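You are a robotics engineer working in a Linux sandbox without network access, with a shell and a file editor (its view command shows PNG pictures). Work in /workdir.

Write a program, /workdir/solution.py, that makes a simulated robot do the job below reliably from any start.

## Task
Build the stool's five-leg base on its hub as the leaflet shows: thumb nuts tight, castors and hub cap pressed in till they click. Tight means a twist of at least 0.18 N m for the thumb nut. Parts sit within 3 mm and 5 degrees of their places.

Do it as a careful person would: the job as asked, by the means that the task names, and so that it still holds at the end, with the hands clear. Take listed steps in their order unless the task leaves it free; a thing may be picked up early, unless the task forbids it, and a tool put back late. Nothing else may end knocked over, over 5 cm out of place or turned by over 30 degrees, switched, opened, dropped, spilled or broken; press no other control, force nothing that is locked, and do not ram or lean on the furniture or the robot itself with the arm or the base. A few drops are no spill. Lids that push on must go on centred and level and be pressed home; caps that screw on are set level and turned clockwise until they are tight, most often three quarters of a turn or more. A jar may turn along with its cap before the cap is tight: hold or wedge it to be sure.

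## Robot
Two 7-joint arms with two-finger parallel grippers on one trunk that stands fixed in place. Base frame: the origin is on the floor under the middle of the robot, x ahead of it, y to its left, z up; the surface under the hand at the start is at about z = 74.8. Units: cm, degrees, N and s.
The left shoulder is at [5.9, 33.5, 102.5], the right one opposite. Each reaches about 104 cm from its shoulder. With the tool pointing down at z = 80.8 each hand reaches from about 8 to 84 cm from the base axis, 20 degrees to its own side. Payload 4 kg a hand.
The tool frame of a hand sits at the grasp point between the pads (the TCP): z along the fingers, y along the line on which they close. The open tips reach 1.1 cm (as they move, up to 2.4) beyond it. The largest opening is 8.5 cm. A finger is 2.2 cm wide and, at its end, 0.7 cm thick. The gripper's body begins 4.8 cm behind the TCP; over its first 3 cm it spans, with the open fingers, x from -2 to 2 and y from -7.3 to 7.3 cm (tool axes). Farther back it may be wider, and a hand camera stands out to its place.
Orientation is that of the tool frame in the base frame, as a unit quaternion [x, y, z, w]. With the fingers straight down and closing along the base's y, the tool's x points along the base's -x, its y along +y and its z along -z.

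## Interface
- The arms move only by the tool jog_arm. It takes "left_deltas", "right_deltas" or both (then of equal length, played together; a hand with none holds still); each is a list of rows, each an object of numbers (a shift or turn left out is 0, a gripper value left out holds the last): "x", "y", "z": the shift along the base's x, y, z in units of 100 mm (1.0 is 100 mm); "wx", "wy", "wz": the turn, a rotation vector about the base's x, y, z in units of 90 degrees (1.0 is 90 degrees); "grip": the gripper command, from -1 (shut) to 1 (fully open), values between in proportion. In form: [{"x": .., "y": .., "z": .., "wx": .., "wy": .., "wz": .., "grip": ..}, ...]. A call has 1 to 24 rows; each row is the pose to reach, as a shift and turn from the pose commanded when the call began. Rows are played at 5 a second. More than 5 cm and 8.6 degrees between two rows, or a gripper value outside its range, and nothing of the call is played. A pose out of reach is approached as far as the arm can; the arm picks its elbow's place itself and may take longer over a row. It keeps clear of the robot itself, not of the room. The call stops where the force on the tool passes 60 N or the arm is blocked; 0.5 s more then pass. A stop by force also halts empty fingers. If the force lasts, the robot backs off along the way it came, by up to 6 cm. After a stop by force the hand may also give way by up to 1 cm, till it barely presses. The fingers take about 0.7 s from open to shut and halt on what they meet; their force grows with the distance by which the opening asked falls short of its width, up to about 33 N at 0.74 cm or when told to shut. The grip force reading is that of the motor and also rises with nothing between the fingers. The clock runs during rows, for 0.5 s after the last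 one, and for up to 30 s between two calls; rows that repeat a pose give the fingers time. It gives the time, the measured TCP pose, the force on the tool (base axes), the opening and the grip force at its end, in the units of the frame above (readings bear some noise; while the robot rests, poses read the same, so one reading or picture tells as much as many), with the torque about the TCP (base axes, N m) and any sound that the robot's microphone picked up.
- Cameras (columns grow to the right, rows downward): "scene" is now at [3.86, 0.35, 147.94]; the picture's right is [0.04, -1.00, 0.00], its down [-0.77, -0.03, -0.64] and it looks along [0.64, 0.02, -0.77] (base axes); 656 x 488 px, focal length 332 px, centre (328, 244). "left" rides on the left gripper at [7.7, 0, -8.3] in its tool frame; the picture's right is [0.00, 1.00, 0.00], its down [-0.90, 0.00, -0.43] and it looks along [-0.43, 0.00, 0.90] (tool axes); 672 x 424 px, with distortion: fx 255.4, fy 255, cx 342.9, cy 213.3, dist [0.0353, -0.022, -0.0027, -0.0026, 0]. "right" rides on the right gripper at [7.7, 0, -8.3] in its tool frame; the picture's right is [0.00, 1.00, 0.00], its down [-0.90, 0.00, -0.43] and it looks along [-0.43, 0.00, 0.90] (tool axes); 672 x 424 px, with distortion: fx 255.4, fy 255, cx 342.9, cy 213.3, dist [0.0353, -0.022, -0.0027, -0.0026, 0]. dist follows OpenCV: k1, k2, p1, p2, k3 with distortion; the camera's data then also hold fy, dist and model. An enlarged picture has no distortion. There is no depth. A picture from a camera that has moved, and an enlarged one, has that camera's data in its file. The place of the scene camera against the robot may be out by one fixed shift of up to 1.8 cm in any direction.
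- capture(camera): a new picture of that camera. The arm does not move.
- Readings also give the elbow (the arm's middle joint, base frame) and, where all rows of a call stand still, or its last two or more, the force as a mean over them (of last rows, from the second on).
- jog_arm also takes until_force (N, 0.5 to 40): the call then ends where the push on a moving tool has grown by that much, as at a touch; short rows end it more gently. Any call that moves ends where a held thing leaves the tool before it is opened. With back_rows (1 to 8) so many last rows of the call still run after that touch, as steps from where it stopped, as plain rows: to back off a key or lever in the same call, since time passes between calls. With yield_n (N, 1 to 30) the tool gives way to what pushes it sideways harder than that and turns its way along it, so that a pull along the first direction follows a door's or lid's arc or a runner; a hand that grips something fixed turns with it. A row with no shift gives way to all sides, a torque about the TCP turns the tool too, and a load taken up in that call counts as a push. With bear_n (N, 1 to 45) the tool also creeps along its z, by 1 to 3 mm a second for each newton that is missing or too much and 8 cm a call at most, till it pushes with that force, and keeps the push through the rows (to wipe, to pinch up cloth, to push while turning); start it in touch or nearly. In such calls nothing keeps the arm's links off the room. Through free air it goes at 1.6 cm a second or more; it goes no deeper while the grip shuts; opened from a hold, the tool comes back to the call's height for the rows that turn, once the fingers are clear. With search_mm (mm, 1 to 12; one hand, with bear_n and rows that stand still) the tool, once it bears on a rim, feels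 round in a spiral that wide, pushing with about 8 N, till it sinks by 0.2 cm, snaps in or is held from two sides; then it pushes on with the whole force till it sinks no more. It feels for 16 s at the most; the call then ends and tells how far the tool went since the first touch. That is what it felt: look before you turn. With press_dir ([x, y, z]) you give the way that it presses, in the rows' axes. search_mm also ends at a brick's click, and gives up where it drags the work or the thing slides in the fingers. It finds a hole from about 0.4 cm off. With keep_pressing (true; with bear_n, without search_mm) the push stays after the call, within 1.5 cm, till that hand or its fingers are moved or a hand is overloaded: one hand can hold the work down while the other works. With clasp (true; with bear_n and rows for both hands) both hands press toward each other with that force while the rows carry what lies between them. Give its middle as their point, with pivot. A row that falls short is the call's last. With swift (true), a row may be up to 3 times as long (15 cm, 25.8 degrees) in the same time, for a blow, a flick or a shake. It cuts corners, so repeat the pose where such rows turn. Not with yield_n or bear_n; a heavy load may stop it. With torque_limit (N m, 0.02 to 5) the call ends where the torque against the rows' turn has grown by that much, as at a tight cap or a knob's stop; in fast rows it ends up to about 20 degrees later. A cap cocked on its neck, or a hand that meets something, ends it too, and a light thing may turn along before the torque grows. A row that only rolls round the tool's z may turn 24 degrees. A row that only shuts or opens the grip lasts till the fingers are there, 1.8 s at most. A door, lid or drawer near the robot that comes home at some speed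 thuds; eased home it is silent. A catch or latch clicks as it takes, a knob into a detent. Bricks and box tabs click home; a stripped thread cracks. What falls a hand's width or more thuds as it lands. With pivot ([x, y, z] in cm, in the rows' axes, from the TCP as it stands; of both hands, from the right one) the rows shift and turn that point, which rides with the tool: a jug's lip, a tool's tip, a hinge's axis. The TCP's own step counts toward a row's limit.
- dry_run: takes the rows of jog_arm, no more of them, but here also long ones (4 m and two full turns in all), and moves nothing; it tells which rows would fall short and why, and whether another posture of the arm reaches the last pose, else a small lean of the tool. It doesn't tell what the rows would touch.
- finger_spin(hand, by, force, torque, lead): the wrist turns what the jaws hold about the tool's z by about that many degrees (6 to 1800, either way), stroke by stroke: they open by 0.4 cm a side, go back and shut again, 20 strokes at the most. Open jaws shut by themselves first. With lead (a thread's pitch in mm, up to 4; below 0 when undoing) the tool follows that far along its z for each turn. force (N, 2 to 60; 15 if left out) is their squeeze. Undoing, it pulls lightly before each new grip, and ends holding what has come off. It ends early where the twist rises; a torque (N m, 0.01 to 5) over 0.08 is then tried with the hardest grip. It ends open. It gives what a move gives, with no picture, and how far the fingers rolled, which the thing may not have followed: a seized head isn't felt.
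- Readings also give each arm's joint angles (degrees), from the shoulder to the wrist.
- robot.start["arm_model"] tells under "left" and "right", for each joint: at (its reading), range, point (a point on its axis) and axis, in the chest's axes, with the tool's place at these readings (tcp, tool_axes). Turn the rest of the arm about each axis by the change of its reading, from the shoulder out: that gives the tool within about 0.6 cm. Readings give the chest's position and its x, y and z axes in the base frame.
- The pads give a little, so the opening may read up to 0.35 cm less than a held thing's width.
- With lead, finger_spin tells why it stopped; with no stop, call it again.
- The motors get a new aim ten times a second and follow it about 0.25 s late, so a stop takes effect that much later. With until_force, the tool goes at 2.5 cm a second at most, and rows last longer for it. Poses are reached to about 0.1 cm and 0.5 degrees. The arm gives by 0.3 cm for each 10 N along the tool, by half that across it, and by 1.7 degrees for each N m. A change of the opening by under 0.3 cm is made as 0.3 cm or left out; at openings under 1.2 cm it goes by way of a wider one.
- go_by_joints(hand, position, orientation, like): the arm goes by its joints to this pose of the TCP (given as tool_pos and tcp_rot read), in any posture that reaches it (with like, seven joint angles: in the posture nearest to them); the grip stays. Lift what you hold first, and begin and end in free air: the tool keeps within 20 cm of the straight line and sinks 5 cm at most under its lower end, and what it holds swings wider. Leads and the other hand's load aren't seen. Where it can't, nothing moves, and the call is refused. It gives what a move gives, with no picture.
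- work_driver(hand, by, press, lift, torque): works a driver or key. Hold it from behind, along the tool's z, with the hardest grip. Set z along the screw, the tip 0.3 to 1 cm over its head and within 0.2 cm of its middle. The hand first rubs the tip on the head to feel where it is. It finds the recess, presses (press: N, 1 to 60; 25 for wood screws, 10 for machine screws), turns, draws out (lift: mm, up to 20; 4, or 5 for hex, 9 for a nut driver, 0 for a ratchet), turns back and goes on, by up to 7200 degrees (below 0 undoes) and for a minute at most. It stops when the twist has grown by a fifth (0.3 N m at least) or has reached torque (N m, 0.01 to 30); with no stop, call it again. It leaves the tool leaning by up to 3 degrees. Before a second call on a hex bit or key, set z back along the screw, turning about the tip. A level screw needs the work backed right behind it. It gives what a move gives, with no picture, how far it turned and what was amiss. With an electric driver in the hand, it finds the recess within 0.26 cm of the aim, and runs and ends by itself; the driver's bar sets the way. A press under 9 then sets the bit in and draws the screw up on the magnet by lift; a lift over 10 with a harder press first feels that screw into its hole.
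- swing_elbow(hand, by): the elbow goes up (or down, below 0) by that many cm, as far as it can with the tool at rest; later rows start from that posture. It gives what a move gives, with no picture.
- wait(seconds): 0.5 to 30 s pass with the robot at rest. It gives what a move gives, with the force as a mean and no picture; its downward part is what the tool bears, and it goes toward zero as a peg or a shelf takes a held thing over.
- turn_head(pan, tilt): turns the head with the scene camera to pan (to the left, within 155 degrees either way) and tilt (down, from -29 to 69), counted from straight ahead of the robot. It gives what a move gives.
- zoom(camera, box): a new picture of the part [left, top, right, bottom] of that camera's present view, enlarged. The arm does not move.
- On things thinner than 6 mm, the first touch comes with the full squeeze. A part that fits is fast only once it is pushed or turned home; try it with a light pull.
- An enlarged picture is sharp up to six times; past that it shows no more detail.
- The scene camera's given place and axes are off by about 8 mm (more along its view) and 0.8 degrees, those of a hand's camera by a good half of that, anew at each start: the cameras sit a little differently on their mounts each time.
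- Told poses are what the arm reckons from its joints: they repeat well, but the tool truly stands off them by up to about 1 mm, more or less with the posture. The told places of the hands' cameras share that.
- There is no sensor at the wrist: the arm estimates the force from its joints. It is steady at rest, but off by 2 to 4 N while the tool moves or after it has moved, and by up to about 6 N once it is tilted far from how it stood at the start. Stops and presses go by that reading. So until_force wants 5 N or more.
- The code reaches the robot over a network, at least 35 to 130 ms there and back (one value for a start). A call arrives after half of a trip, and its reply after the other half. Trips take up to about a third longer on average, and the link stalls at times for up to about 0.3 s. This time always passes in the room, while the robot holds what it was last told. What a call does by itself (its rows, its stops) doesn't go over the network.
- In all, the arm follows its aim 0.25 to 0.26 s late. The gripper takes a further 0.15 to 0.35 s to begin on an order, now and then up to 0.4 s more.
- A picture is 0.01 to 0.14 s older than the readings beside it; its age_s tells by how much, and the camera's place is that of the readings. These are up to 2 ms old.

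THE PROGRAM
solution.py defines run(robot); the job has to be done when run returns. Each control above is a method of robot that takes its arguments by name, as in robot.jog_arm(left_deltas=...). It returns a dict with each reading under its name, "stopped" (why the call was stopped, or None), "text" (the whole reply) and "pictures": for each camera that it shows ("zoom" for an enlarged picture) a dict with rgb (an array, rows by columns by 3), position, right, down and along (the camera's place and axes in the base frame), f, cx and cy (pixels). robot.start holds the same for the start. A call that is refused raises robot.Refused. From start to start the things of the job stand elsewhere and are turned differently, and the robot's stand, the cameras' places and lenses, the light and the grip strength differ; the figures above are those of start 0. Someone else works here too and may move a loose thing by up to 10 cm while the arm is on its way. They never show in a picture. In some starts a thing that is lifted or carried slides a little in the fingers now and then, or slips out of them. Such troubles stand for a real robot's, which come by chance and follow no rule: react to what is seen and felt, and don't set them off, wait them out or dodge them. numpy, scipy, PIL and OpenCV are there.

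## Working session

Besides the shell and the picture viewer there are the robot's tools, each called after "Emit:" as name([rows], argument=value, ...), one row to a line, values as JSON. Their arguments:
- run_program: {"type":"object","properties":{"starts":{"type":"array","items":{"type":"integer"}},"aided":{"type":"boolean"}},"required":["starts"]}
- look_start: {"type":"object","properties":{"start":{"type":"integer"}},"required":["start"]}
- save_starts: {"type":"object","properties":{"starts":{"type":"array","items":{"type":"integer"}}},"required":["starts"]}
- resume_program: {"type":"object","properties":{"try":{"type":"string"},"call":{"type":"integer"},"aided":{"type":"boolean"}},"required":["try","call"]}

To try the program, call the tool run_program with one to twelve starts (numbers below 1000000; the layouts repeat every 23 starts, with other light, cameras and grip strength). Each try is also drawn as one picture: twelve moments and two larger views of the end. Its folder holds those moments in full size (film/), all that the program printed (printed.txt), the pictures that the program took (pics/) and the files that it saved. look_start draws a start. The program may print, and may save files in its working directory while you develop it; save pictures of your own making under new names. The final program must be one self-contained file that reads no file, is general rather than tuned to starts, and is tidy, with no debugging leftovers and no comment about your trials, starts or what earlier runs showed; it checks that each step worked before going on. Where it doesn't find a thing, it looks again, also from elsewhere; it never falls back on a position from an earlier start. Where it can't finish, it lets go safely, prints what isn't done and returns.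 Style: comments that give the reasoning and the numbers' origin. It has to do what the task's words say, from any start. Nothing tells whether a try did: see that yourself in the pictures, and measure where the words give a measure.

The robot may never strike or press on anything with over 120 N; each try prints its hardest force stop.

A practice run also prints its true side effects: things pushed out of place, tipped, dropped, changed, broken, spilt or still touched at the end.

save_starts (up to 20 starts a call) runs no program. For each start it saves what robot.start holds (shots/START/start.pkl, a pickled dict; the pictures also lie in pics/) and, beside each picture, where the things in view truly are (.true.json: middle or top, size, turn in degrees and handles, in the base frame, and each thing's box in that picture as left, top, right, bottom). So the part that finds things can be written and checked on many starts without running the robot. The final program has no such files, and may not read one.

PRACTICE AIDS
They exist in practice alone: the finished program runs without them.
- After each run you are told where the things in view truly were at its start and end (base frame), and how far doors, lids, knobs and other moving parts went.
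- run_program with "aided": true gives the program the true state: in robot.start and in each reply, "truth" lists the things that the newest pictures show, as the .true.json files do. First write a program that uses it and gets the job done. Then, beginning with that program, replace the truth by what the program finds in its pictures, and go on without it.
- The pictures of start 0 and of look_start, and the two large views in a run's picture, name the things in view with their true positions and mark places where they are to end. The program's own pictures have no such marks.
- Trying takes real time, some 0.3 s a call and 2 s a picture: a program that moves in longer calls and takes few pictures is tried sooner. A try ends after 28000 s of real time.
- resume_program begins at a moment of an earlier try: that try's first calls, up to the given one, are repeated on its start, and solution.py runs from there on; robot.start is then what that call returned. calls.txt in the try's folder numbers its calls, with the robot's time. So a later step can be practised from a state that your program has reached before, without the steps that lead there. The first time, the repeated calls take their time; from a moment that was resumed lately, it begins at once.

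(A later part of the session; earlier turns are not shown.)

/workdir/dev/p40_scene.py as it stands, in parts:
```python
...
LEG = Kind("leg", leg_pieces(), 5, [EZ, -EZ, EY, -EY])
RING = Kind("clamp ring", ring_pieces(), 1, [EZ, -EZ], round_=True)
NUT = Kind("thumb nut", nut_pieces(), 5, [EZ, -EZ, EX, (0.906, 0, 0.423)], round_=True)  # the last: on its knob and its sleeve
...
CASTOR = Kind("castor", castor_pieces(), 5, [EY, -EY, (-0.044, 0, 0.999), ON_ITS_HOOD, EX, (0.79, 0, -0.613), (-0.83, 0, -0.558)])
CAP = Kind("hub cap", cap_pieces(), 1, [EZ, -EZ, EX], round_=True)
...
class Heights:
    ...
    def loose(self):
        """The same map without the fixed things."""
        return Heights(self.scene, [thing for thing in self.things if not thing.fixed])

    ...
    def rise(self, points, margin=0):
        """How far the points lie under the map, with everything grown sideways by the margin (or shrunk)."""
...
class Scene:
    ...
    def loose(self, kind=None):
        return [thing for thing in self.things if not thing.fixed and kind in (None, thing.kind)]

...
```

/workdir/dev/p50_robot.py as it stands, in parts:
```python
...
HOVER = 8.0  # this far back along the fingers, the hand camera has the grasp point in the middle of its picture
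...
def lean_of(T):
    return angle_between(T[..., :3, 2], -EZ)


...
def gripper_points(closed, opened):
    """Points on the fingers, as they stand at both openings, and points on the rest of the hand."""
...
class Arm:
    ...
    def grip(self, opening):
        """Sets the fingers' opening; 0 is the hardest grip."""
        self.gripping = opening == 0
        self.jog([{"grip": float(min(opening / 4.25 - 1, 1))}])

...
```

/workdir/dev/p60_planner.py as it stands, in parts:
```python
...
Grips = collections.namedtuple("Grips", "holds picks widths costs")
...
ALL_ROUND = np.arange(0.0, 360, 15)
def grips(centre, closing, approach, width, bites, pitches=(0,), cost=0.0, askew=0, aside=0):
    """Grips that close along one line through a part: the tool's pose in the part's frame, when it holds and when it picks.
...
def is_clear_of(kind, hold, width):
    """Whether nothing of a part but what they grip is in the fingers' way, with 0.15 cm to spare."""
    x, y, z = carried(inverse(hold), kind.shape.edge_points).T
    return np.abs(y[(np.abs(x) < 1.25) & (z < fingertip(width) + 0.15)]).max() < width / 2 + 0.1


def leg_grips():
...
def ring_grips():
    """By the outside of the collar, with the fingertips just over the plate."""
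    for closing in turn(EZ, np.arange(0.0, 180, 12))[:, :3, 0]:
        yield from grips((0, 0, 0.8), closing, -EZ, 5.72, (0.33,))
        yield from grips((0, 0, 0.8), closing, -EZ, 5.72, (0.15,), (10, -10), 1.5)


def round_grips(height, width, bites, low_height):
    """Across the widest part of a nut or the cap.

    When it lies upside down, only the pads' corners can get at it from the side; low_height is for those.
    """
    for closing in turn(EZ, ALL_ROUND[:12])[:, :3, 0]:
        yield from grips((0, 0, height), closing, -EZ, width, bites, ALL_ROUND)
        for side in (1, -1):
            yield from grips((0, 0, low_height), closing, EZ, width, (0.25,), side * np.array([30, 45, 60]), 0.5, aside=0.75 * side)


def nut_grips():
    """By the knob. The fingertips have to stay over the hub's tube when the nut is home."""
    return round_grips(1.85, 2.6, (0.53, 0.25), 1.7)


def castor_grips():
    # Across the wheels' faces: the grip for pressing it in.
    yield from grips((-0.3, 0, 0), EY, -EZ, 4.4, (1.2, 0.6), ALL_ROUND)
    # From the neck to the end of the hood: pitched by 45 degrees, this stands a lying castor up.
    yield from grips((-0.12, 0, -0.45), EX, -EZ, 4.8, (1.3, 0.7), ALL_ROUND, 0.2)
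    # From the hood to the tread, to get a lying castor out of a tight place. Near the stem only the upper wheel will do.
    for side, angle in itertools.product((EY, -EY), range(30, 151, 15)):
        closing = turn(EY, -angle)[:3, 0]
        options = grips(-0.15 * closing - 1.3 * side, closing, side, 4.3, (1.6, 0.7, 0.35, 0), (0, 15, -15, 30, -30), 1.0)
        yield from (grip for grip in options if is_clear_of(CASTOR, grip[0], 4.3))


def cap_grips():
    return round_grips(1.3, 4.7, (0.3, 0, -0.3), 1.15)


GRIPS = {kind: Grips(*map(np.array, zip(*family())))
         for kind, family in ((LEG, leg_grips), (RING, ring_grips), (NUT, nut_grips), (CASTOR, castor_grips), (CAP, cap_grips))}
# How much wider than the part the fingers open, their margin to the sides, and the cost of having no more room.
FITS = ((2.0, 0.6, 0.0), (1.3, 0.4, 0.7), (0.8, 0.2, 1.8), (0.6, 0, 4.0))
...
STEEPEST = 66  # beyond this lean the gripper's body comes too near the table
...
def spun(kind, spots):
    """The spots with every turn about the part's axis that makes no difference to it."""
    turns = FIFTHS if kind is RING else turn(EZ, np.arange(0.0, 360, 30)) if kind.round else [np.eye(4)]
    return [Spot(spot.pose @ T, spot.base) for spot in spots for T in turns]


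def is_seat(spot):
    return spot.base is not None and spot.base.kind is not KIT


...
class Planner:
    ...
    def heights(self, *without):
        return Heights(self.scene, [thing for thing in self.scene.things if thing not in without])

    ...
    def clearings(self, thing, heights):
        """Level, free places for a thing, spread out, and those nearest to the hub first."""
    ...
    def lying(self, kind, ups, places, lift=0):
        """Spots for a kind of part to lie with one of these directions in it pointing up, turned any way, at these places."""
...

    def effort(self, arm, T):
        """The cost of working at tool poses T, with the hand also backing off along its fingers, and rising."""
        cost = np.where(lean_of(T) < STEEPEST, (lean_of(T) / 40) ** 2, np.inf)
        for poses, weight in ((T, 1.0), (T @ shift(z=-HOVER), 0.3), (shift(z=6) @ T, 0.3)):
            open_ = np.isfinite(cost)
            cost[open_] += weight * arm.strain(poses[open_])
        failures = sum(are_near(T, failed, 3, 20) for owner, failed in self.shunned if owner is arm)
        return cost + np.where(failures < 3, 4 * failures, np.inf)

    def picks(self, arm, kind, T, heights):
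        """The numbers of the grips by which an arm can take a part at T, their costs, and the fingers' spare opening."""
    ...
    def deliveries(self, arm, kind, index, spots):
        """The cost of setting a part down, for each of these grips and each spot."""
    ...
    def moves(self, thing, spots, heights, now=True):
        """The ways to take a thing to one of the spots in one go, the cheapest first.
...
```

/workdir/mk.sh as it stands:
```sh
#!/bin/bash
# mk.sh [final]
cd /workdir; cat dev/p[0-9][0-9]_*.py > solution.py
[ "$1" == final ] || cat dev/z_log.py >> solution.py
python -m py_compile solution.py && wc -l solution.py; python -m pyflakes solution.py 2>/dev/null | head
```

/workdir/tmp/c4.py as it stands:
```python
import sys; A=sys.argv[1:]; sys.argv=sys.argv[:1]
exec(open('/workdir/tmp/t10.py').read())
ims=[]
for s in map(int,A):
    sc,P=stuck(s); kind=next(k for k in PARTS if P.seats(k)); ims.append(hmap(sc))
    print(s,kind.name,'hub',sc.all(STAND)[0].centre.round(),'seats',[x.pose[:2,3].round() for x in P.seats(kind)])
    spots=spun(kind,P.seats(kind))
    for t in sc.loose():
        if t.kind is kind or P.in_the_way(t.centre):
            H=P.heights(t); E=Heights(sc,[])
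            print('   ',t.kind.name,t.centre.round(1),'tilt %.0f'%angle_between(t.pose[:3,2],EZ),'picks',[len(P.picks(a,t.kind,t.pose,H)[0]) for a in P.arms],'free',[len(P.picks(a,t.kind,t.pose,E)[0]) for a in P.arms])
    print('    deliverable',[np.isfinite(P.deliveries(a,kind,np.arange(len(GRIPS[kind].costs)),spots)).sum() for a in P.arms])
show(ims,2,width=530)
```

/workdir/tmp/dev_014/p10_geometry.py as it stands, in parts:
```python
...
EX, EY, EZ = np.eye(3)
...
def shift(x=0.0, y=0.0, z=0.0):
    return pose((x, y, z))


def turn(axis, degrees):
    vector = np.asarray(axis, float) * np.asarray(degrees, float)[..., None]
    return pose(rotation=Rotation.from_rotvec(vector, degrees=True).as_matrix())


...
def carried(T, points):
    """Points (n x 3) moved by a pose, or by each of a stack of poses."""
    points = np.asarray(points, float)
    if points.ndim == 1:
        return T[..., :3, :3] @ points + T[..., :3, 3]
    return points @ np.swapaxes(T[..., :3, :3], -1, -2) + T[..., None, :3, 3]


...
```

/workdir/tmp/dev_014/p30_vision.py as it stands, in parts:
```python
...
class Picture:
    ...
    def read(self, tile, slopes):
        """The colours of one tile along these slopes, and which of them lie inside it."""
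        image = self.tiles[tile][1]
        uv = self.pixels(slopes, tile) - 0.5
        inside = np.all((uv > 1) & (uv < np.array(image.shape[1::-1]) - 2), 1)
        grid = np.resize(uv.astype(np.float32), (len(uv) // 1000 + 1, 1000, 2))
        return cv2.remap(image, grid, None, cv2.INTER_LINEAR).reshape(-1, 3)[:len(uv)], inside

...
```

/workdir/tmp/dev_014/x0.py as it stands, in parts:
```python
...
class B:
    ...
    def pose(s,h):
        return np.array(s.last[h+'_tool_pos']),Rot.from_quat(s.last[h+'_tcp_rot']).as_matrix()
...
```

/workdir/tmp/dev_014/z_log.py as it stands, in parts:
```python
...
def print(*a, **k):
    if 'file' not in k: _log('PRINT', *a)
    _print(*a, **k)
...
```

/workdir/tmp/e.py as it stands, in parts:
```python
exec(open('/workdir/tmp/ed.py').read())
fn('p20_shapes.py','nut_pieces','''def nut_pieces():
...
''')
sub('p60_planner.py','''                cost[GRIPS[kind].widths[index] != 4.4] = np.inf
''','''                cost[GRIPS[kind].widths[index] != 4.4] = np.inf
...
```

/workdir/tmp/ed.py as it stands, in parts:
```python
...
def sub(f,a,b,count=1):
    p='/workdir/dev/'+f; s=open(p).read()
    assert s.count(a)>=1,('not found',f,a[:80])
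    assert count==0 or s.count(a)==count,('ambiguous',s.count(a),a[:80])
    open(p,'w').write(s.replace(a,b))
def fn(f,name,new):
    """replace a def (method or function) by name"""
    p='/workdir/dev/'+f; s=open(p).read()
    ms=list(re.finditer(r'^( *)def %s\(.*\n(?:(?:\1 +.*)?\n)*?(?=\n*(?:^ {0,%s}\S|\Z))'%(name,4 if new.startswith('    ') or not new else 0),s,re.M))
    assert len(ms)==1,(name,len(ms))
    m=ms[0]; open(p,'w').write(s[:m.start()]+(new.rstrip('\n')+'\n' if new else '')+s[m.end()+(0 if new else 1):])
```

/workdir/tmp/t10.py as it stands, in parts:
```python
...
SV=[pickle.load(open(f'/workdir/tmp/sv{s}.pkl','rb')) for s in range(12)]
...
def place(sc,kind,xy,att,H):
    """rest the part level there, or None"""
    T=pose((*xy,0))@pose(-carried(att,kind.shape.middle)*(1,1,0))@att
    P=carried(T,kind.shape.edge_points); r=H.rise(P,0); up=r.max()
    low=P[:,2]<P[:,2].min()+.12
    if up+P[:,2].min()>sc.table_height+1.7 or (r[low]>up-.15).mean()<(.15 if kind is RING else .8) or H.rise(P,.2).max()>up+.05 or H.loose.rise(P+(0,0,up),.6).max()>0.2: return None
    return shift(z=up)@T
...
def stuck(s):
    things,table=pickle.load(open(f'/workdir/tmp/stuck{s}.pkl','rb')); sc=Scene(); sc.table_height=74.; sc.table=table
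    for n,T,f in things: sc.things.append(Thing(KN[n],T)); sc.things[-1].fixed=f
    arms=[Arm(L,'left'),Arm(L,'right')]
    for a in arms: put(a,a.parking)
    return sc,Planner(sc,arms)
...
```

```bash
cd /workdir; cat dev/p30_vision.py
```

```text
# ----------------------------------------------------------------------------------------------
# Pictures. They are always read at points in space, so that lenses and zooms don't matter elsewhere.
# ----------------------------------------------------------------------------------------------

# Every picture is scaled so that the table and the wood have these colours.
STANDARD = {TABLE: (94, 114, 100), WOOD: (136, 119, 90)}
# The colours of the paints in pictures scaled that way, as means and spreads of three logarithms:
# brightness, red over green, and blue over green.
# Steel has a second colour for where it mirrors the wall, and black for holes in the wood.
COLOURS = [(BLACK, (3.1, 0, 0), (0.4, 0.1, 0.1)), (BLACK, (3.8, 0.13, -0.27), (0.25, 0.1, 0.15)),
           (DARK, (3.85, -0.01, -0.03), (0.4, 0.07, 0.07)), (GREY, (4.6, -0.01, 0), (0.3, 0.035, 0.05)),
           (STEEL, (4.9, -0.01, -0.01), (0.35, 0.035, 0.05)), (STEEL, (4.8, 0.04, -0.1), (0.25, 0.03, 0.05)),
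           (RED, (4.3, 0.85, -0.1), (0.35, 0.22, 0.12)), (BRASS, (4.1, 0.28, -0.7), (0.5, 0.15, 0.27)),
           (BLUE, (4.4, -0.4, 0.42), (0.35, 0.12, 0.12)), (WOOD, (4.72, 0.115, -0.25), (0.3, 0.035, 0.055)),
           (TABLE, (4.6, -0.165, -0.115), (0.3, 0.04, 0.035)), (PAPER, (5.1, 0.01, -0.03), (0.2, 0.03, 0.04))]
LEVELS = 64  # per channel in the table of colours; their steps grow with the brightness, up to 400


def colour_features(rgb):
    logs = np.log(rgb + 10)
    return np.stack([logs.mean(-1), logs[..., 0] - logs[..., 1], logs[..., 2] - logs[..., 1]], -1)


@functools.lru_cache(None)
def paint_table():
    """For every colour, the logarithm of how well each paint explains it: 0 at best, and -3 at worst."""
    levels = ((np.arange(LEVELS) + 0.5) / LEVELS) ** 2 * 400
    features = colour_features(np.stack(np.meshgrid(levels, levels, levels, indexing="ij"), -1).reshape(-1, 3))
    density = np.zeros((len(features), ROOM + 1))
    for paint, mean, spread in COLOURS:
        # Long tails, since shadows and reflections throw colours far off.
        density[:, paint] += (1 + np.sum(((features - mean) / spread) ** 2, 1) / 6) ** -4.5 / np.prod(spread)
    table = np.log(0.05 + 0.95 * density / density.max(1, keepdims=True))
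    table[:, GRIPPER:] = 0
    return table.astype(np.float32)


def likeness(colours):
    level = np.minimum(np.sqrt(colours / 400) * LEVELS, LEVELS - 1).astype(np.int32)
    return paint_table()[level @ np.array([LEVELS ** 2, LEVELS, 1], np.int32)]


class Camera:
    def __init__(self, name):
        self.name = name
        self.mount = np.eye(4)  # where the camera truly is, seen from its told place


class Picture:
    """A whole picture of one camera, with the enlarged parts that were taken from the same place."""

    def __init__(self, camera, shot, offset=(0, 0, 0), gripper=None):
        axes = Rotation.from_matrix(np.column_stack([shot["right"], shot["down"], shot["along"]])).as_matrix()
        self.camera, self.told, self.gripper = camera, pose(shot["position"] + np.array(offset), axes), gripper
        self.balance = np.ones(3, np.float32)
        self.tiles = [(shot, cv2.GaussianBlur(shot["rgb"].astype(np.float32), (0, 0), 0.7))]

    @property
    def frame(self):
        return self.told @ self.camera.mount

    @property
    def eye(self):
        return self.frame[:3, 3]

    def add(self, shot):
        """An enlarged part has its own exposure: match it to the whole picture."""
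        image = cv2.GaussianBlur(shot["rgb"].astype(np.float32), (0, 0), 0.9)
        v, u = np.mgrid[10:image.shape[0] - 10:8, 10:image.shape[1] - 10:8]
        rays = np.stack([u - shot["cx"], v - shot["cy"], np.full(u.shape, shot["f"])], -1)
        whole = self.read(0, self.slopes(carried(self.frame, rays)).reshape(-1, 2))[0].mean(0)
        self.tiles.append((shot, image * whole / image[v, u].mean((0, 1))))

    def cropped(self):
        """Only the enlarged parts."""
        part = copy.copy(self)
        part.tiles = self.tiles[1:]
        return part

    def slopes(self, points):
        frame = self.frame
        local = (points - frame[:3, 3]) @ frame[:3, :3]
        # The lens formula folds back beyond a slope of about 2, which is outside every picture.
        return np.clip(local[..., :2] / np.maximum(local[..., 2:], 1e-3), -1.8, 1.8)

    def pixels(self, slopes, tile=0):
        shot = self.tiles[tile][0]
        x, y = slopes[..., 0], slopes[..., 1]
        if shot.get("dist") is not None:
            k1, k2, p1, p2, k3 = shot["dist"]
            r = x * x + y * y
            radial = 1 + r * (k1 + r * (k2 + r * k3))
            x, y = x * radial + 2 * p1 * x * y + p2 * (r + 2 * x * x), y * radial + p1 * (r + 2 * y * y) + 2 * p2 * x * y
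        return np.stack([shot["f"] * x + shot["cx"], shot.get("fy", shot["f"]) * y + shot["cy"]], -1)

    def read(self, tile, slopes):
        """The colours of one tile along these slopes, and which of them lie inside it."""
        image = self.tiles[tile][1]
        uv = self.pixels(slopes, tile) - 0.5
        inside = np.all((uv > 1) & (uv < np.array(image.shape[1::-1]) - 2), 1)
        grid = np.resize(uv.astype(np.float32), (len(uv) // 1000 + 1, 1000, 2))
        return cv2.remap(image, grid, None, cv2.INTER_LINEAR).reshape(-1, 3)[:len(uv)], inside

    def colours(self, points):
        """The colours toward points of space, and the focal length that they were seen with (0: not seen)."""
        slopes = self.slopes(points).reshape(-1, 2)
        colours, focal = np.zeros((len(slopes), 3), np.float32), np.zeros(len(slopes))
        for tile in sorted(range(len(self.tiles)), key=lambda k: -self.tiles[k][0]["f"]):
            open_ = np.flatnonzero(focal == 0)
            if len(open_):
                values, inside = self.read(tile, slopes[open_])
                colours[open_[inside]], focal[open_[inside]] = values[inside], self.tiles[tile][0]["f"]
        return (colours * self.balance).reshape(points.shape), focal.reshape(points.shape[:-1])

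    def set_balance(self, scene):
        """Takes out exposure and colour cast, by the places that should show the table or the wood."""
        x, y = np.meshgrid(np.linspace(-1.2, 1.2, 60), np.linspace(-0.8, 0.8, 40))
        points = carried(self.frame, np.column_stack([x.ravel(), y.ravel(), np.ones(x.size)]))
        colours, focal = self.colours(points)
        paint = np.where(focal > 0, scene.sight(self, points)[1], ROOM)
        table, wood = colours[paint == TABLE], colours[paint == WOOD]
        if len(table):
            # Unknown things may cover much of the table, but it is the greenest thing of any size.
            red = colour_features(table)[:, 1]
            table = table[np.abs(red - np.percentile(red, 20)) < 0.06]
        ratios = np.concatenate([STANDARD[TABLE] / (table + 1), STANDARD[WOOD] / (wood + 1)])
        if len(ratios) > 10:
            level = np.exp(np.log(ratios).mean(1, keepdims=True))
            self.balance = (self.balance * np.median(level) * np.median(ratios / level, 0)).astype(np.float32)


# ----------------------------------------------------------------------------------------------
# Fitting a shape's edges to pictures
# ----------------------------------------------------------------------------------------------

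Edges = collections.namedtuple("Edges", "points outward length pixel miss fitting")


def match_edges(scene, picture, thing, T, reach, count=300):
    """Looks for the edges of a thing, supposed at T, up to reach cm from where they should show.

    For points on the edges it gives the way outward, the length that they stand for, the size of a
    pixel there, how far outward the picture has the edge, and how well that fits the paints (0 to 1).
    """
    eye = picture.eye
    points, outward, length, inner, outer = thing.kind.shape.outline(carried(inverse(T), eye), count)
    points, outward = carried(T, points), outward @ T[:3, :3].T
    distance, focal = np.linalg.norm(points - eye, axis=1), picture.colours(points)[1]
    depth, behind = scene.sight(picture, points + 0.12 * outward, thing)
    outer = np.where(outer < 0, behind, outer)
    keep = (focal > 0) & (depth > 1 - 0.4 / distance) & (outer != GRIPPER) & ((inner != outer) | (inner == STEEL))
    points, outward, inner, outer = points[keep], outward[keep], inner[keep], outer[keep]
    pixel = distance[keep] / focal[keep]
    step = np.maximum(reach / 10, 0.8 * pixel)[:, None]
    offsets = np.arange(-13, 14) * step
    line = points[:, None] + offsets[..., None] * outward[:, None]
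    aside = (np.cross(unit(points - eye), outward) * step)[:, None]
    colours, focal = picture.colours(np.stack([line - aside, line + aside]))
    colours, rows = colours.mean(0), np.arange(len(points))
    # An edge is a peak of the change of colour; it counts the more, the better the paints on its sides fit.
    change = np.linalg.norm(colours[:, 4:-2] - colours[:, 2:-4], axis=2) / (colours.mean((1, 2))[:, None] + 25)
    like = likeness(colours)
    side = ndimage.uniform_filter1d(like[rows, :, inner] - like[rows, :, outer], 3, axis=1)
    fitting = np.where((inner == STEEL)[:, None], 0.6, 0.08) + np.clip(side[:, 1:-5] - side[:, 5:-1], 0, 1)
    fitting = np.minimum(fitting, 1) * np.minimum(change / 0.12, 1) * (focal > 0).all((0, 2))[:, None]
    peak = change == ndimage.maximum_filter1d(change, 3, axis=1)
    peak[:, [0, -1]] = False
    near = np.exp(-0.5 * (offsets[:, 3:-3] / np.maximum(0.6 * reach, 2 * pixel)[:, None]) ** 2)
    k = np.argmax(peak * fitting * near * change ** 0.5, 1).clip(1, 19)
    a, b, c = change[rows, k - 1], change[rows, k], change[rows, k + 1]
    miss = offsets[rows, k + 3] + step[:, 0] * np.clip(0.5 * (a - c) / np.minimum(a - 2 * b + c, -1e-6), -1, 1)
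    return Edges(points, outward, length[keep], pixel, miss, (peak * fitting)[rows, k])


def leeway(shifts, turns, shift_axes=np.eye(4), turn_axes=np.eye(4)):
    """How far a pose may be off, along and about the axes of some frames: one way of being off per column."""
    return block_diag(shift_axes[:3, :3] * shifts, turn_axes[:3, :3] * turns)


def fit(scene, pictures, thing, T, spread, reaches, mount_spread=leeway(0, 0), count=300):
    """The pose near T at which the thing's edges best lie on those in the pictures.

    The spreads are leeways: of the thing about its middle, and of the mount of the pictures' camera,
    which is corrected along with it.
    """
    camera, spread, total = pictures[0].camera, block_diag(spread, mount_spread), np.zeros(12)
    for reach in reaches:
        centre = carried(T, thing.kind.shape.middle)
        matches = [match_edges(scene, picture, thing, T, reach, count) for picture in pictures]
        rows = np.vstack([np.hstack([m.outward, np.radians(np.cross(m.points - centre, m.outward)),
                                     -m.outward @ picture.frame[:3, :3],
                                     np.radians(np.cross(m.outward, m.points - picture.eye) @ picture.frame[:3, :3])])
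                          for picture, m in zip(pictures, matches)]) @ spread
        edges = Edges(*map(np.concatenate, zip(*matches)))
        scale, weight = np.maximum(reach / 4, 0.7 * edges.pixel), edges.fitting * edges.length ** 0.5
        # The errors of neighbouring points are alike, so a picture counts as only 25 of them.
        weight *= 25 * len(pictures) / (weight.sum() + 5) / scale ** 2
        step = np.zeros(12)
        for widen in (3, 2, 1, 1):
            trusted = rows.T * weight / (1 + ((edges.miss - rows @ step) / (widen * scale)) ** 2) ** 2
            step = np.linalg.solve(trusted @ rows + np.eye(12), trusted @ edges.miss - total)
        total += step
        T = pose(centre) @ nudge((spread @ step)[:6]) @ pose(-centre) @ T
        camera.mount = camera.mount @ nudge((spread @ step)[6:])
    return T


def edge_evidence(scene, picture, thing, T):
    """The length of the thing's edges that the picture shows where they should be, and of all in view."""
    edges = match_edges(scene, picture, thing, T, 0.15, 400)
    close = np.exp(-0.5 * (edges.miss / (0.04 + 0.7 * edges.pixel)) ** 2)
    return np.sum(edges.length * edges.fitting * close), edges.length.sum() + 0.5
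```

```bash
cd /workdir; sleep 420; cat tmp/o1.txt tmp/o2.txt
```

```text
100 32 moves 100s
115 38 moves 130s
116 34 moves 96s
117 38 moves 85s
118 18 moves 27s
    STUCK thumb nut hub [63. 14. 78.]
119 28 moves 40s
120 30 moves 31s
121 30 moves 67s
122 27 moves 50s
123 28 moves 62s
124 32 moves 64s
125 32 moves 84s
126 32 moves 91s
```

```bash
cd /workdir; sleep 400; cat tmp/o1.txt tmp/o2.txt; ps aux | grep t10 | head
```

```text
100 32 moves 100s
101 70 moves 515s
    STUCK thumb nut hub [63.  0. 78.]
102 35 moves 80s
103 26 moves 30s
104 35 moves 59s
105 30 moves 45s
106 37 moves 149s
107 31 moves 65s
    STUCK castor hub [58.  3. 78.]
108 37 moves 64s
109 24 moves 88s
    STUCK thumb nut hub [56. 11. 78.]
110 20 moves 24s
    STUCK thumb nut hub [63.  4. 78.]
111 32 moves 33s
112 35 moves 39s
113 23 moves 17s
114 36 moves 31s
115 38 moves 130s
116 34 moves 96s
117 38 moves 85s
118 18 moves 27s
    STUCK thumb nut hub [63. 14. 78.]
119 28 moves 40s
120 30 moves 31s
121 30 moves 67s
122 27 moves 50s
123 28 moves 62s
124 32 moves 64s
125 32 moves 84s
126 32 moves 91s
127 43 moves 240s
128 31 moves 37s
129 28 moves 46s
agent     6010  0.0  0.0   4320  2636 ?        S    22:34   0:00 grep t10
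```

```bash
cd /workdir; python tmp/c4.py 101 107 109 110 118; DROP=0.15 timeout 500 python tmp/t10.py v 118 110 109 2>&1 | grep -v "^    leg" | cut -c1-130 | grep -E "moves|DROP|STUCK|/180|/90|/65" 
```

```text
101 thumb nut hub [63.  0. 78.] seats [array([67.,  0.])]
    castor [ 45.7 -23.8  78.7] tilt 0 picks [34, 47] free [43, 56]
    castor [ 55.8 -25.4  78.7] tilt 0 picks [8, 45] free [8, 48]
    castor [ 68.2 -24.6  78.7] tilt 0 picks [3, 34] free [12, 42]
    thumb nut [66.2 33.8 75.3] tilt 90 picks [43, 0] free [46, 0]
    deliverable [np.int64(0), np.int64(0)]
107 castor hub [58.  3. 78.] seats [array([76.,  3.])]
    castor [52.4 -7.  77.4] tilt 90 picks [0, 0] free [160, 212]
    deliverable [np.int64(6), np.int64(4)]
109 thumb nut hub [56. 11. 78.] seats [array([60., 11.])]
    castor [ 68.5 -12.7  78.7] tilt 0 picks [10, 33] free [17, 45]
    castor [ 38.4 -13.1  78.7] tilt 0 picks [34, 43] free [40, 53]
    castor [ 53.5 -13.6  78.7] tilt 0 picks [30, 43] free [40, 56]
    thumb nut [ 70.4 -25.6  76. ] tilt 180 picks [5, 57] free [49, 249]
    deliverable [np.int64(480), np.int64(0)]
110 thumb nut hub [63.  4. 78.] seats [array([67.,  4.])]
    castor [ 45.4 -20.3  78.7] tilt 0 picks [32, 50] free [43, 55]
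    castor [ 68.3 -21.8  78.7] tilt 0 picks [4, 40] free [8, 47]
    thumb nut [52.4  0.7 76.4] tilt 62 picks [0, 0] free [192, 140]
    deliverable [np.int64(480), np.int64(0)]
118 thumb nut hub [63. 14. 78.] seats [array([67., 14.])]
    castor [45.8 -9.8 78.7] tilt 0 picks [44, 40] free [49, 40]
    thumb nut [68.9 20.4 76.4] tilt 180 picks [0, 0] free [254, 78]
    deliverable [np.int64(480), np.int64(0)]
118 18 moves 13s
    castor    l [71. 23.]/90->[ 46. -10.] kit c4.4 sp2.0 w4.8 lean 30/60 t0.2
    thumb nut l [51. 34.]/0->[67. 14.] hub c1.1 sp2.0 w2.6 lean 0/0 t0.1 DROP
    STUCK thumb nut hub [63. 14. 78.]
110 20 moves 16s
    castor    r [59. -8.]/90->[ 45. -20.] kit c3.5 sp2.0 w4.8 lean 30/60 t0.6
    castor    r [73.  6.]/90->[ 68. -22.] kit c5.9 sp2.0 w4.3 lean 30/64 t0.2
    thumb nut r [ 71. -33.]/0->[58.  1.] hub c0.4 sp2.0 w2.6 lean 0/0 t0.5 DROP
    thumb nut r [ 84. -42.]/0->[49. 24.] - c2.6 sp2.0 w2.6 lean 15/15 t2.8 DROP
    thumb nut l [49. 24.]/0->[63.  9.] hub c1.0 sp2.0 w2.6 lean 0/0 t0.4 DROP
    STUCK thumb nut hub [63.  4. 78.]
109 24 moves 56s
    castor    r [54.  1.]/90->[ 53. -14.] kit c5.0 sp2.0 w4.3 lean 30/64 t0.5
    castor    l [66.  8.]/90->[ 61. -13.] kit c6.8 sp1.3 w4.3 lean 30/64 t0.3 DROP
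    castor    r [ 63. -18.]/90->[ 38. -13.] kit c6.1 sp2.0 w4.3 lean 30/64 t0.4
    castor    l [62. 19.]/90->[ 68. -13.] kit c6.3 sp2.0 w4.3 lean 30/64 t0.1
    thumb nut r [44. -6.]/0->[51. 14.] hub c0.3 sp2.0 w2.6 lean 0/0 t0.4 DROP
    thumb nut r [ 71. -21.]/0->[51. 14.] hub c0.6 sp2.0 w2.6 lean 0/0 t0.4 DROP
    thumb nut l [69. 29.]/0->[56. 16.] hub c0.2 sp2.0 w2.6 lean 0/0 t0.2 DROP
    thumb nut l [64. 17.]/180->[44. 39.] - c13.8 sp2.0 w2.6 lean 30/30 t14.9 DROP
    STUCK thumb nut hub [56. 11. 78.]
```

View /workdir/tmp/a.png

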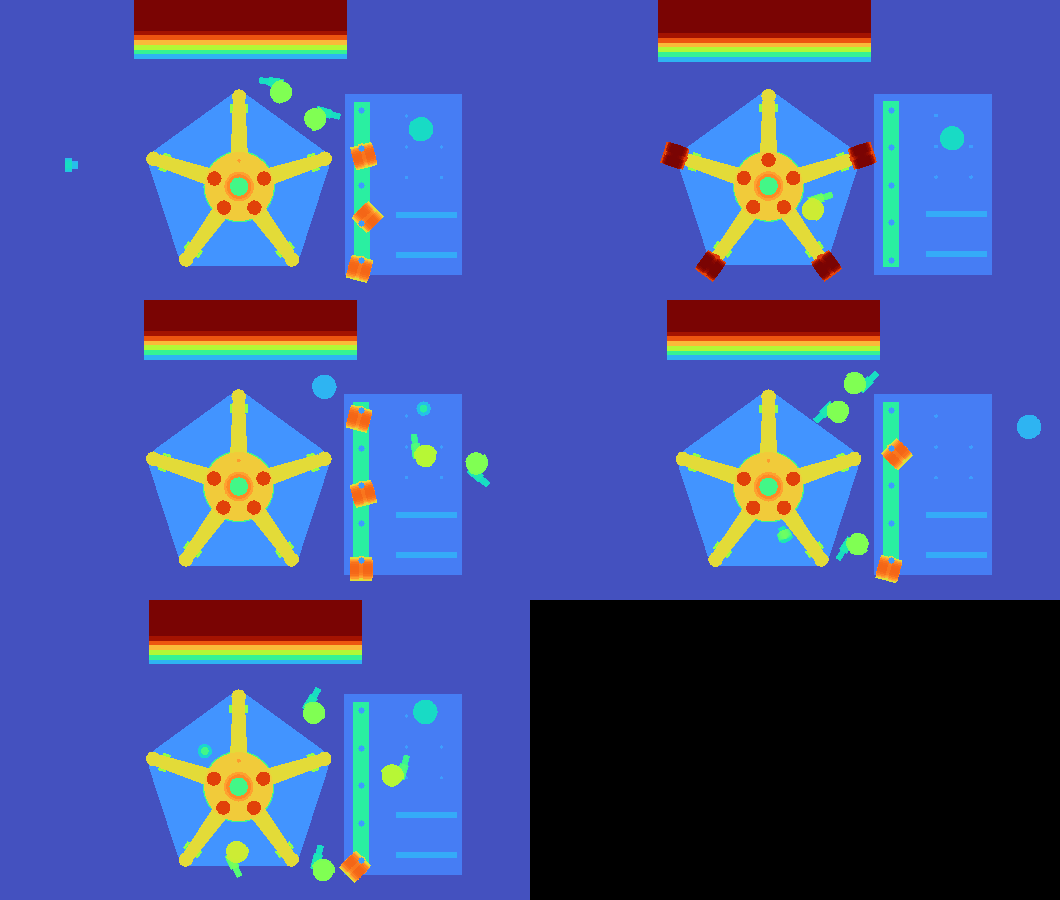

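```bash
cd /workdir; cat > tmp/c5.py <<'E'
import sys; A=sys.argv[1:]; sys.argv=sys.argv[:1]
exec(open('/workdir/tmp/t10.py').read())
sc,P=stuck(109); t=sc.loose(NUT)[0]; H=P.heights(t)
places=P.clearings(t,H); print(len(places),np.array(places).round())
a=P.arms[1]; idx,c,sp=P.picks(a,NUT,t.pose,H); print(np.unique(lean_of(t.pose@GRIPS[NUT].picks[idx]).round(),return_counts=True))
stops=P.lying(NUT,[EX],places[:14])
d=P.deliveries(a,NUT,idx,stops); print(np.isfinite(d).sum())
ms=list(itertools.islice(P.moves(t,stops,H),10)); print(len(ms))
for s in SV: print([T[:3,3].round() for n,T,e in s[0] if n=='hub'],end=' ')
E
python tmp/c5.py
```

```text
47 [[ 44.  -6.  74.]
 [ 71. -21.  75.]
 [ 76. -16.  74.]
 [ 54. -21.  75.]
 [ 69. -29.  75.]
 [ 74.  21.  74.]
 [ 46. -21.  75.]
 [ 76. -26.  74.]
 [ 54. -29.  75.]
 [ 69.  29.  74.]
 [ 49.  31.  74.]
 [ 46. -29.  75.]
 [ 66. -36.  74.]
 [ 76. -34.  74.]
 [ 41.  31.  74.]
 [ 56.  36.  74.]
 [ 64.  36.  74.]
 [ 74.  34.  74.]
 [ 46. -36.  74.]
 [ 49.  39.  74.]
 [ 71. -41.  74.]
 [ 51. -41.  74.]
 [ 64. -44.  74.]
 [ 41.  39.  74.]
 [ 69.  41.  74.]
 [ 79. -41.  74.]
 [ 39. -36.  74.]
 [ 59.  44.  74.]
 [ 79.  39.  74.]
 [ 44. -44.  74.]
 [ 51.  46.  74.]
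 [ 44.  46.  74.]
 [ 74.  46.  74.]
 [ 64.  49.  74.]
 [ 56.  51.  74.]
 [ 49.  54.  74.]
 [ 69.  54.  74.]
 [ 39.  51.  74.]
 [ 61.  56.  74.]
 [ 76.  54.  74.]
 [ 54.  59.  74.]
 [ 44.  59.  74.]
 [ 66.  61.  74.]
 [ 74.  61.  74.]
 [ 59.  64.  74.]
 [ 49.  64.  74.]
 [ 39.  64.  74.]]
(array([ 0., 30., 45., 60.]), array([20, 24, 10,  3]))
0
0
[array([51.,  4., 78.])] [array([52., -5., 78.])] [array([46., -1., 78.])] [array([52.,  5., 78.])] [array([56., 10., 78.])] [array([62., -2., 78.])] [array([46., -1., 78.])] [array([61., 15., 78.])] [array([50.,  1., 78.])] [array([54., -1., 78.])] [array([61., -1., 78.])] [array([62., -2., 78.])] 
```

```bash
cd /workdir; cat tmp/ed.py; cat > tmp/e12.py <<'E'
exec(open('/workdir/tmp/ed.py').read())
F='p60_planner.py'
fn(F,'round_grips','''def from_all_round(options):
    """Grips on a round part are given from its +x side, and serve to pick it from any side."""
    return ((hold, spin @ pick, *rest) for hold, pick, *rest in options for spin in turn(EZ, ALL_ROUND))


def rim_grips(height, width, bites, low_height):
    """Across the widest part of a nut or the cap.

    When it lies upside down, only the pads' corners can get at it from the side; low_height is for those.
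    """
    yield from grips((0, 0, height), EY, -EZ, width, bites, ALL_ROUND[:13])
    yield from grips((0, 0, low_height), EY, EZ, width, (0.25,), (-30, -45, -60), 0.5, aside=-0.75)
''')
fn(F,'nut_grips','''def nut_grips():
    # By the knob. The fingertips have to stay over the hub's tube when the nut is home.
    yield from rim_grips(1.85, 2.6, (0.53, 0.25), 1.7)
    # By the sleeve when it is upside down, and from end to end when it lies on its side in a tight place.
    by_sleeve = grips((0, 0, 0.5), EY, EZ, 1.36, (0.5, 0.2, -0.1), (0, -15, -30, -45, -60), 0.5)
    yield from (grip for grip in by_sleeve if is_clear_of(NUT, grip[0], 1.36))
    yield from grips((0, 0, 1.2), EZ, -EX, 2.4, (0.4,), (0, 15, -15), 2)
''')
sub(F,'''    for side, angle in itertools.product((EY, -EY), range(30, 151, 15)):
        closing = turn(EY, -angle)[:3, 0]
        options = grips(-0.15 * closing - 1.3 * side, closing, side, 4.3, (1.6, 0.7, 0.35, 0), (0, 15, -15, 30, -30), 1.0)
        yield from (grip for grip in options if is_clear_of(CASTOR, grip[0], 4.3))
''','''    for side, angle in itertools.product((EY, -EY), ALL_ROUND[:12]):
        closing = turn(EY, -angle)[:3, 0]
        # The hood's radius is 2.3 cm and the tread's 2.0; the hood ends 6 degrees short of a half circle on either side.
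        far = max(2.0, round(2.3 * np.cos(np.radians(min(angle, 180 - angle) + 6)), 2))
        middle, width = (far - 2.3) / 2 * closing - 1.3 * side, 2.3 + far
        options = grips(middle, closing, side, width, (1.6, 0.7, 0.35, 0), (0, 15, -15, 30, -30), 1.0)
        yield from (grip for grip in options if is_clear_of(CASTOR, grip[0], width))
''')
fn(F,'cap_grips','''def cap_grips():
    return rim_grips(1.3, 4.7, (0.3, 0, -0.3), 1.15)
''')
sub(F,'''GRIPS = {kind: Grips(*map(np.array, zip(*family())))
         for kind, family in ((LEG, leg_grips), (RING, ring_grips), (NUT, nut_grips), (CASTOR, castor_grips), (CAP, cap_grips))}
''','''GRIPS = {kind: Grips(*map(np.array, zip(*family)))
         for kind, family in ((LEG, leg_grips()), (RING, ring_grips()), (NUT, from_all_round(nut_grips())),
                              (CASTOR, castor_grips()), (CAP, from_all_round(cap_grips())))}
''')
sub(F,"turn(EZ, np.arange(0.0, 360, 30)) if kind.round else","turn(EZ, ALL_ROUND) if kind.round else")
sub(F,'''    def effort(self, arm, T):
        """The cost of working at tool poses T, with the hand also backing off along its fingers, and rising."""
        cost = np.where(lean_of(T) < STEEPEST, (lean_of(T) / 40) ** 2, np.inf)
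        for poses, weight in ((T, 1.0), (T @ shift(z=-HOVER), 0.3), (shift(z=6) @ T, 0.3)):
''','''    def effort(self, arm, T, back=HOVER):
        """The cost of working at tool poses T, with the hand also backing off along its fingers, and rising."""
        cost = np.where(lean_of(T) < STEEPEST, (lean_of(T) / 40) ** 2, np.inf)
        for poses, weight in ((T, 1.0), (T @ shift(z=-back), 0.3), (shift(z=6) @ T, 0.3)):
''')
E
echo
```

```text
import re,sys
def sub(f,a,b,count=1):
    p='/workdir/dev/'+f; s=open(p).read()
    assert s.count(a)>=1,('not found',f,a[:80])
    assert count==0 or s.count(a)==count,('ambiguous',s.count(a),a[:80])
    open(p,'w').write(s.replace(a,b))
def fn(f,name,new):
    """replace a def (method or function) by name"""
    p='/workdir/dev/'+f; s=open(p).read()
    ms=list(re.finditer(r'^( *)def %s\(.*\n(?:(?:\1 +.*)?\n)*?(?=\n*(?:^ {0,%s}\S|\Z))'%(name,4 if new.startswith('    ') or not new else 0),s,re.M))
    assert len(ms)==1,(name,len(ms))
    m=ms[0]; open(p,'w').write(s[:m.start()]+(new.rstrip('\n')+'\n' if new else '')+s[m.end()+(0 if new else 1):])
```

```bash
cd /workdir; python - <<'E'
s=open('tmp/e12.py').read()
i=s.index("sub(F,'''    def effort")
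s=s[:i]+'''sub(F,"""    def effort(self, arm, T):
""","""    def effort(self, arm, T, room=1.0):
""")
sub(F,"(T @ shift(z=-HOVER), 0.3), (shift(z=6) @ T, 0.3)):","(T @ shift(z=-HOVER * room), 0.3), (shift(z=6 * room) @ T, 0.3)):")
sub(F,"""        cost = np.where([is_seat(spot) for spot in spots], seating, 0)
        cost[np.isfinite(cost)] += self.effort(arm, poses[np.isfinite(cost)])
        return cost
""","""        seats = np.array([is_seat(spot) for spot in spots])
        cost, effort = np.where(seats, seating, 0), np.full(lean.shape, np.inf)
        effort[np.isfinite(cost)] = self.effort(arm, poses[np.isfinite(cost)])
        # A seat can't be chosen, so at the edge of the reach less room for backing off has to do.
        far = seats & np.isfinite(cost) & np.isinf(effort)
        effort[far] = 3 + self.effort(arm, poses[far], 0.35)
        return cost + effort
""")
sub('p50_robot.py',"self.opening > 1.8","self.opening > 0.9")
'''
open('tmp/e12.py','w').write(s)
E
python tmp/e12.py; ./mk.sh; python - <<'E'
exec(open('/workdir/dev/lab.py').read())
for k,g in GRIPS.items(): print(k.name,len(g.costs),np.unique(g.widths,return_counts=True))
E
python tmp/c4.py 101 107 109 110 118
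```

```text
2078 solution.py
leg 790 (array([2.4 , 2.54, 2.71, 2.88, 3.04, 3.16]), array([120, 134, 134, 134, 134, 134]))
clamp ring 90 (array([5.72]), array([90]))
thumb nut 1824 (array([1.36, 2.4 , 2.6 ]), array([ 288,  144, 1392]))
castor 756 (array([4.3 , 4.4 , 4.45, 4.59, 4.8 ]), array([440,  96,  76,  48,  96]))
hub cap 2016 (array([4.7]), array([2016]))
101 thumb nut hub [63.  0. 78.] seats [array([67.,  0.])]
    castor [ 45.7 -23.8  78.7] tilt 0 picks [39, 57] free [56, 69]
    castor [ 55.8 -25.4  78.7] tilt 0 picks [8, 51] free [8, 54]
    castor [ 68.2 -24.6  78.7] tilt 0 picks [8, 41] free [25, 55]
    thumb nut [66.2 33.8 75.3] tilt 90 picks [58, 0] free [62, 1]
    deliverable [np.int64(1920), np.int64(1920)]
107 castor hub [58.  3. 78.] seats [array([76.,  3.])]
    castor [52.4 -7.  77.4] tilt 90 picks [5, 10] free [202, 274]
    deliverable [np.int64(8), np.int64(4)]
109 thumb nut hub [56. 11. 78.] seats [array([60., 11.])]
    castor [ 68.5 -12.7  78.7] tilt 0 picks [14, 38] free [23, 58]
    castor [ 38.4 -13.1  78.7] tilt 0 picks [34, 51] free [48, 64]
    castor [ 53.5 -13.6  78.7] tilt 0 picks [32, 51] free [50, 78]
    thumb nut [ 70.4 -25.6  76. ] tilt 180 picks [8, 277] free [52, 492]
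    deliverable [np.int64(1920), np.int64(1920)]
110 thumb nut hub [63.  4. 78.] seats [array([67.,  4.])]
    castor [ 45.4 -20.3  78.7] tilt 0 picks [37, 60] free [56, 65]
    castor [ 68.3 -21.8  78.7] tilt 0 picks [4, 49] free [8, 60]
    thumb nut [52.4  0.7 76.4] tilt 62 picks [0, 0] free [245, 149]
    deliverable [np.int64(1920), np.int64(0)]
118 thumb nut hub [63. 14. 78.] seats [array([67., 14.])]
    castor [45.8 -9.8 78.7] tilt 0 picks [56, 40] free [67, 40]
    thumb nut [68.9 20.4 76.4] tilt 180 picks [72, 0] free [499, 86]
    deliverable [np.int64(1920), np.int64(0)]
```

```bash
cd /workdir; cat > tmp/e.py <<'E'
exec(open('/workdir/tmp/ed.py').read())
F='p60_planner.py'
fn(F,'nut_grips','''def nut_grips():
    # By the knob. The fingertips have to stay over the hub's tube when the nut is home.
    yield from rim_grips(1.85, 2.6, (0.53, 0.25), 1.7)
    # By the sleeve, when it is upside down.
    by_sleeve = grips((0, 0, 0.5), EY, EZ, 1.36, (0.5, 0.2, -0.1), (0, -15, -30, -45, -60), 0.5)
    yield from (grip for grip in by_sleeve if is_clear_of(NUT, grip[0], 1.36))
    # From end to end, or with the pads' edges, when it lies on its side in a tight place.
    yield from grips((0, 0, 1.2), EZ, -EX, 2.4, (0.4,), (0, 15, -15), 2)
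    for aside in (0.9, -0.9):
        yield from grips((0, 0, 1.85), EY, -EX, 2.6, (0.4,), (0, 20, -20, -40), 2, aside=aside)
''')
E
python tmp/e.py; python tmp/c4.py 110;  DROP=0.15 timeout 560 python tmp/t10.py 15 100 118
```

```text
110 thumb nut hub [63.  4. 78.] seats [array([67.,  4.])]
    castor [ 45.4 -20.3  78.7] tilt 0 picks [37, 60] free [56, 65]
    castor [ 68.3 -21.8  78.7] tilt 0 picks [4, 49] free [8, 60]
    thumb nut [52.4  0.7 76.4] tilt 62 picks [0, 0] free [301, 203]
    deliverable [np.int64(1920), np.int64(0)]
100 32 moves 47s
101 32 moves 25s
102 38 moves 41s
103 26 moves 17s
104 38 moves 54s
105 29 moves 25s
106 35 moves 62s
107 36 moves 48s
108 37 moves 51s
109 37 moves 36s
110 20 moves 21s
    STUCK thumb nut hub [63.  4. 78.]
111 30 moves 21s
112 34 moves 36s
113 23 moves 15s
114 34 moves 42s
115 40 moves 68s
116 34 moves 41s
117 37 moves 34s
```

```bash
cd /workdir; ./mk.sh; cat > tmp/c5.py <<'E'
import sys; A=sys.argv[1:]; sys.argv=sys.argv[:1]
exec(open('/workdir/tmp/t10.py').read())
sc,P=stuck(110); t=sc.loose(NUT)[0]; H=P.heights(t); print(t.pose.round(2))
G=GRIPS[NUT]; at=t.pose@G.picks; ok=np.isfinite(P.effort(P.arms[0],at))
r=[]
for i in np.flatnonzero(ok):
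    w=G.widths[i]; f,b=gripper_points(round(w,1),round(w+.6,1))
    r.append((-H.rise(carried(at[i],f),0).max(),-H.rise(carried(at[i],b),1).max()-.6,w,lean_of(at[i]),i))
for x in sorted(r,key=lambda x:-min(x[:2]))[:8]:
    i=x[-1]; f,b=gripper_points(round(x[2],1),round(x[2]+.6,1)); p=carried(at[i],f); k=H.rise(p,0).argmax(); print(np.round(x,2),f[k].round(1),p[k].round(1))
E
python tmp/c5.py
```

```text
2081 solution.py
[[ 0.44 -0.37 -0.82 53.35]
 [ 0.17  0.93 -0.33  1.1 ]
 [ 0.88  0.    0.47 75.8 ]
 [ 0.    0.    0.    1.  ]]
[ -0.69   0.85   2.6   61.89 630.  ] [-1.1  2.4  2.3] [50.6  1.2 74.5]
[ -0.69   0.85   2.6   61.89 642.  ] [-1.1 -2.4  2.3] [51.4 -0.9 74.5]
[ -0.69   0.85   2.6   61.89 654.  ] [-1.1 -2.4  2.3] [51.4 -0.9 74.5]
[ -0.69   0.85   2.6   61.89 666.  ] [-1.1  2.4  2.3] [50.6  1.2 74.5]
[ -0.82   2.27   2.6   62.93 678.  ] [-1.1  2.4  2.3] [50.8  1.2 74.4]
[ -0.82   2.27   2.6   62.93 702.  ] [ 1.1 -2.4  2.3] [50.8  1.2 74.4]
[-0.83  0.72  2.6  61.89  6.  ] [-1.1  2.4  2.3] [50.8  1.3 74.4]
[-0.83  0.72  2.6  61.89 18.  ] [-1.1 -2.4  2.3] [51.6 -0.8 74.4]
```

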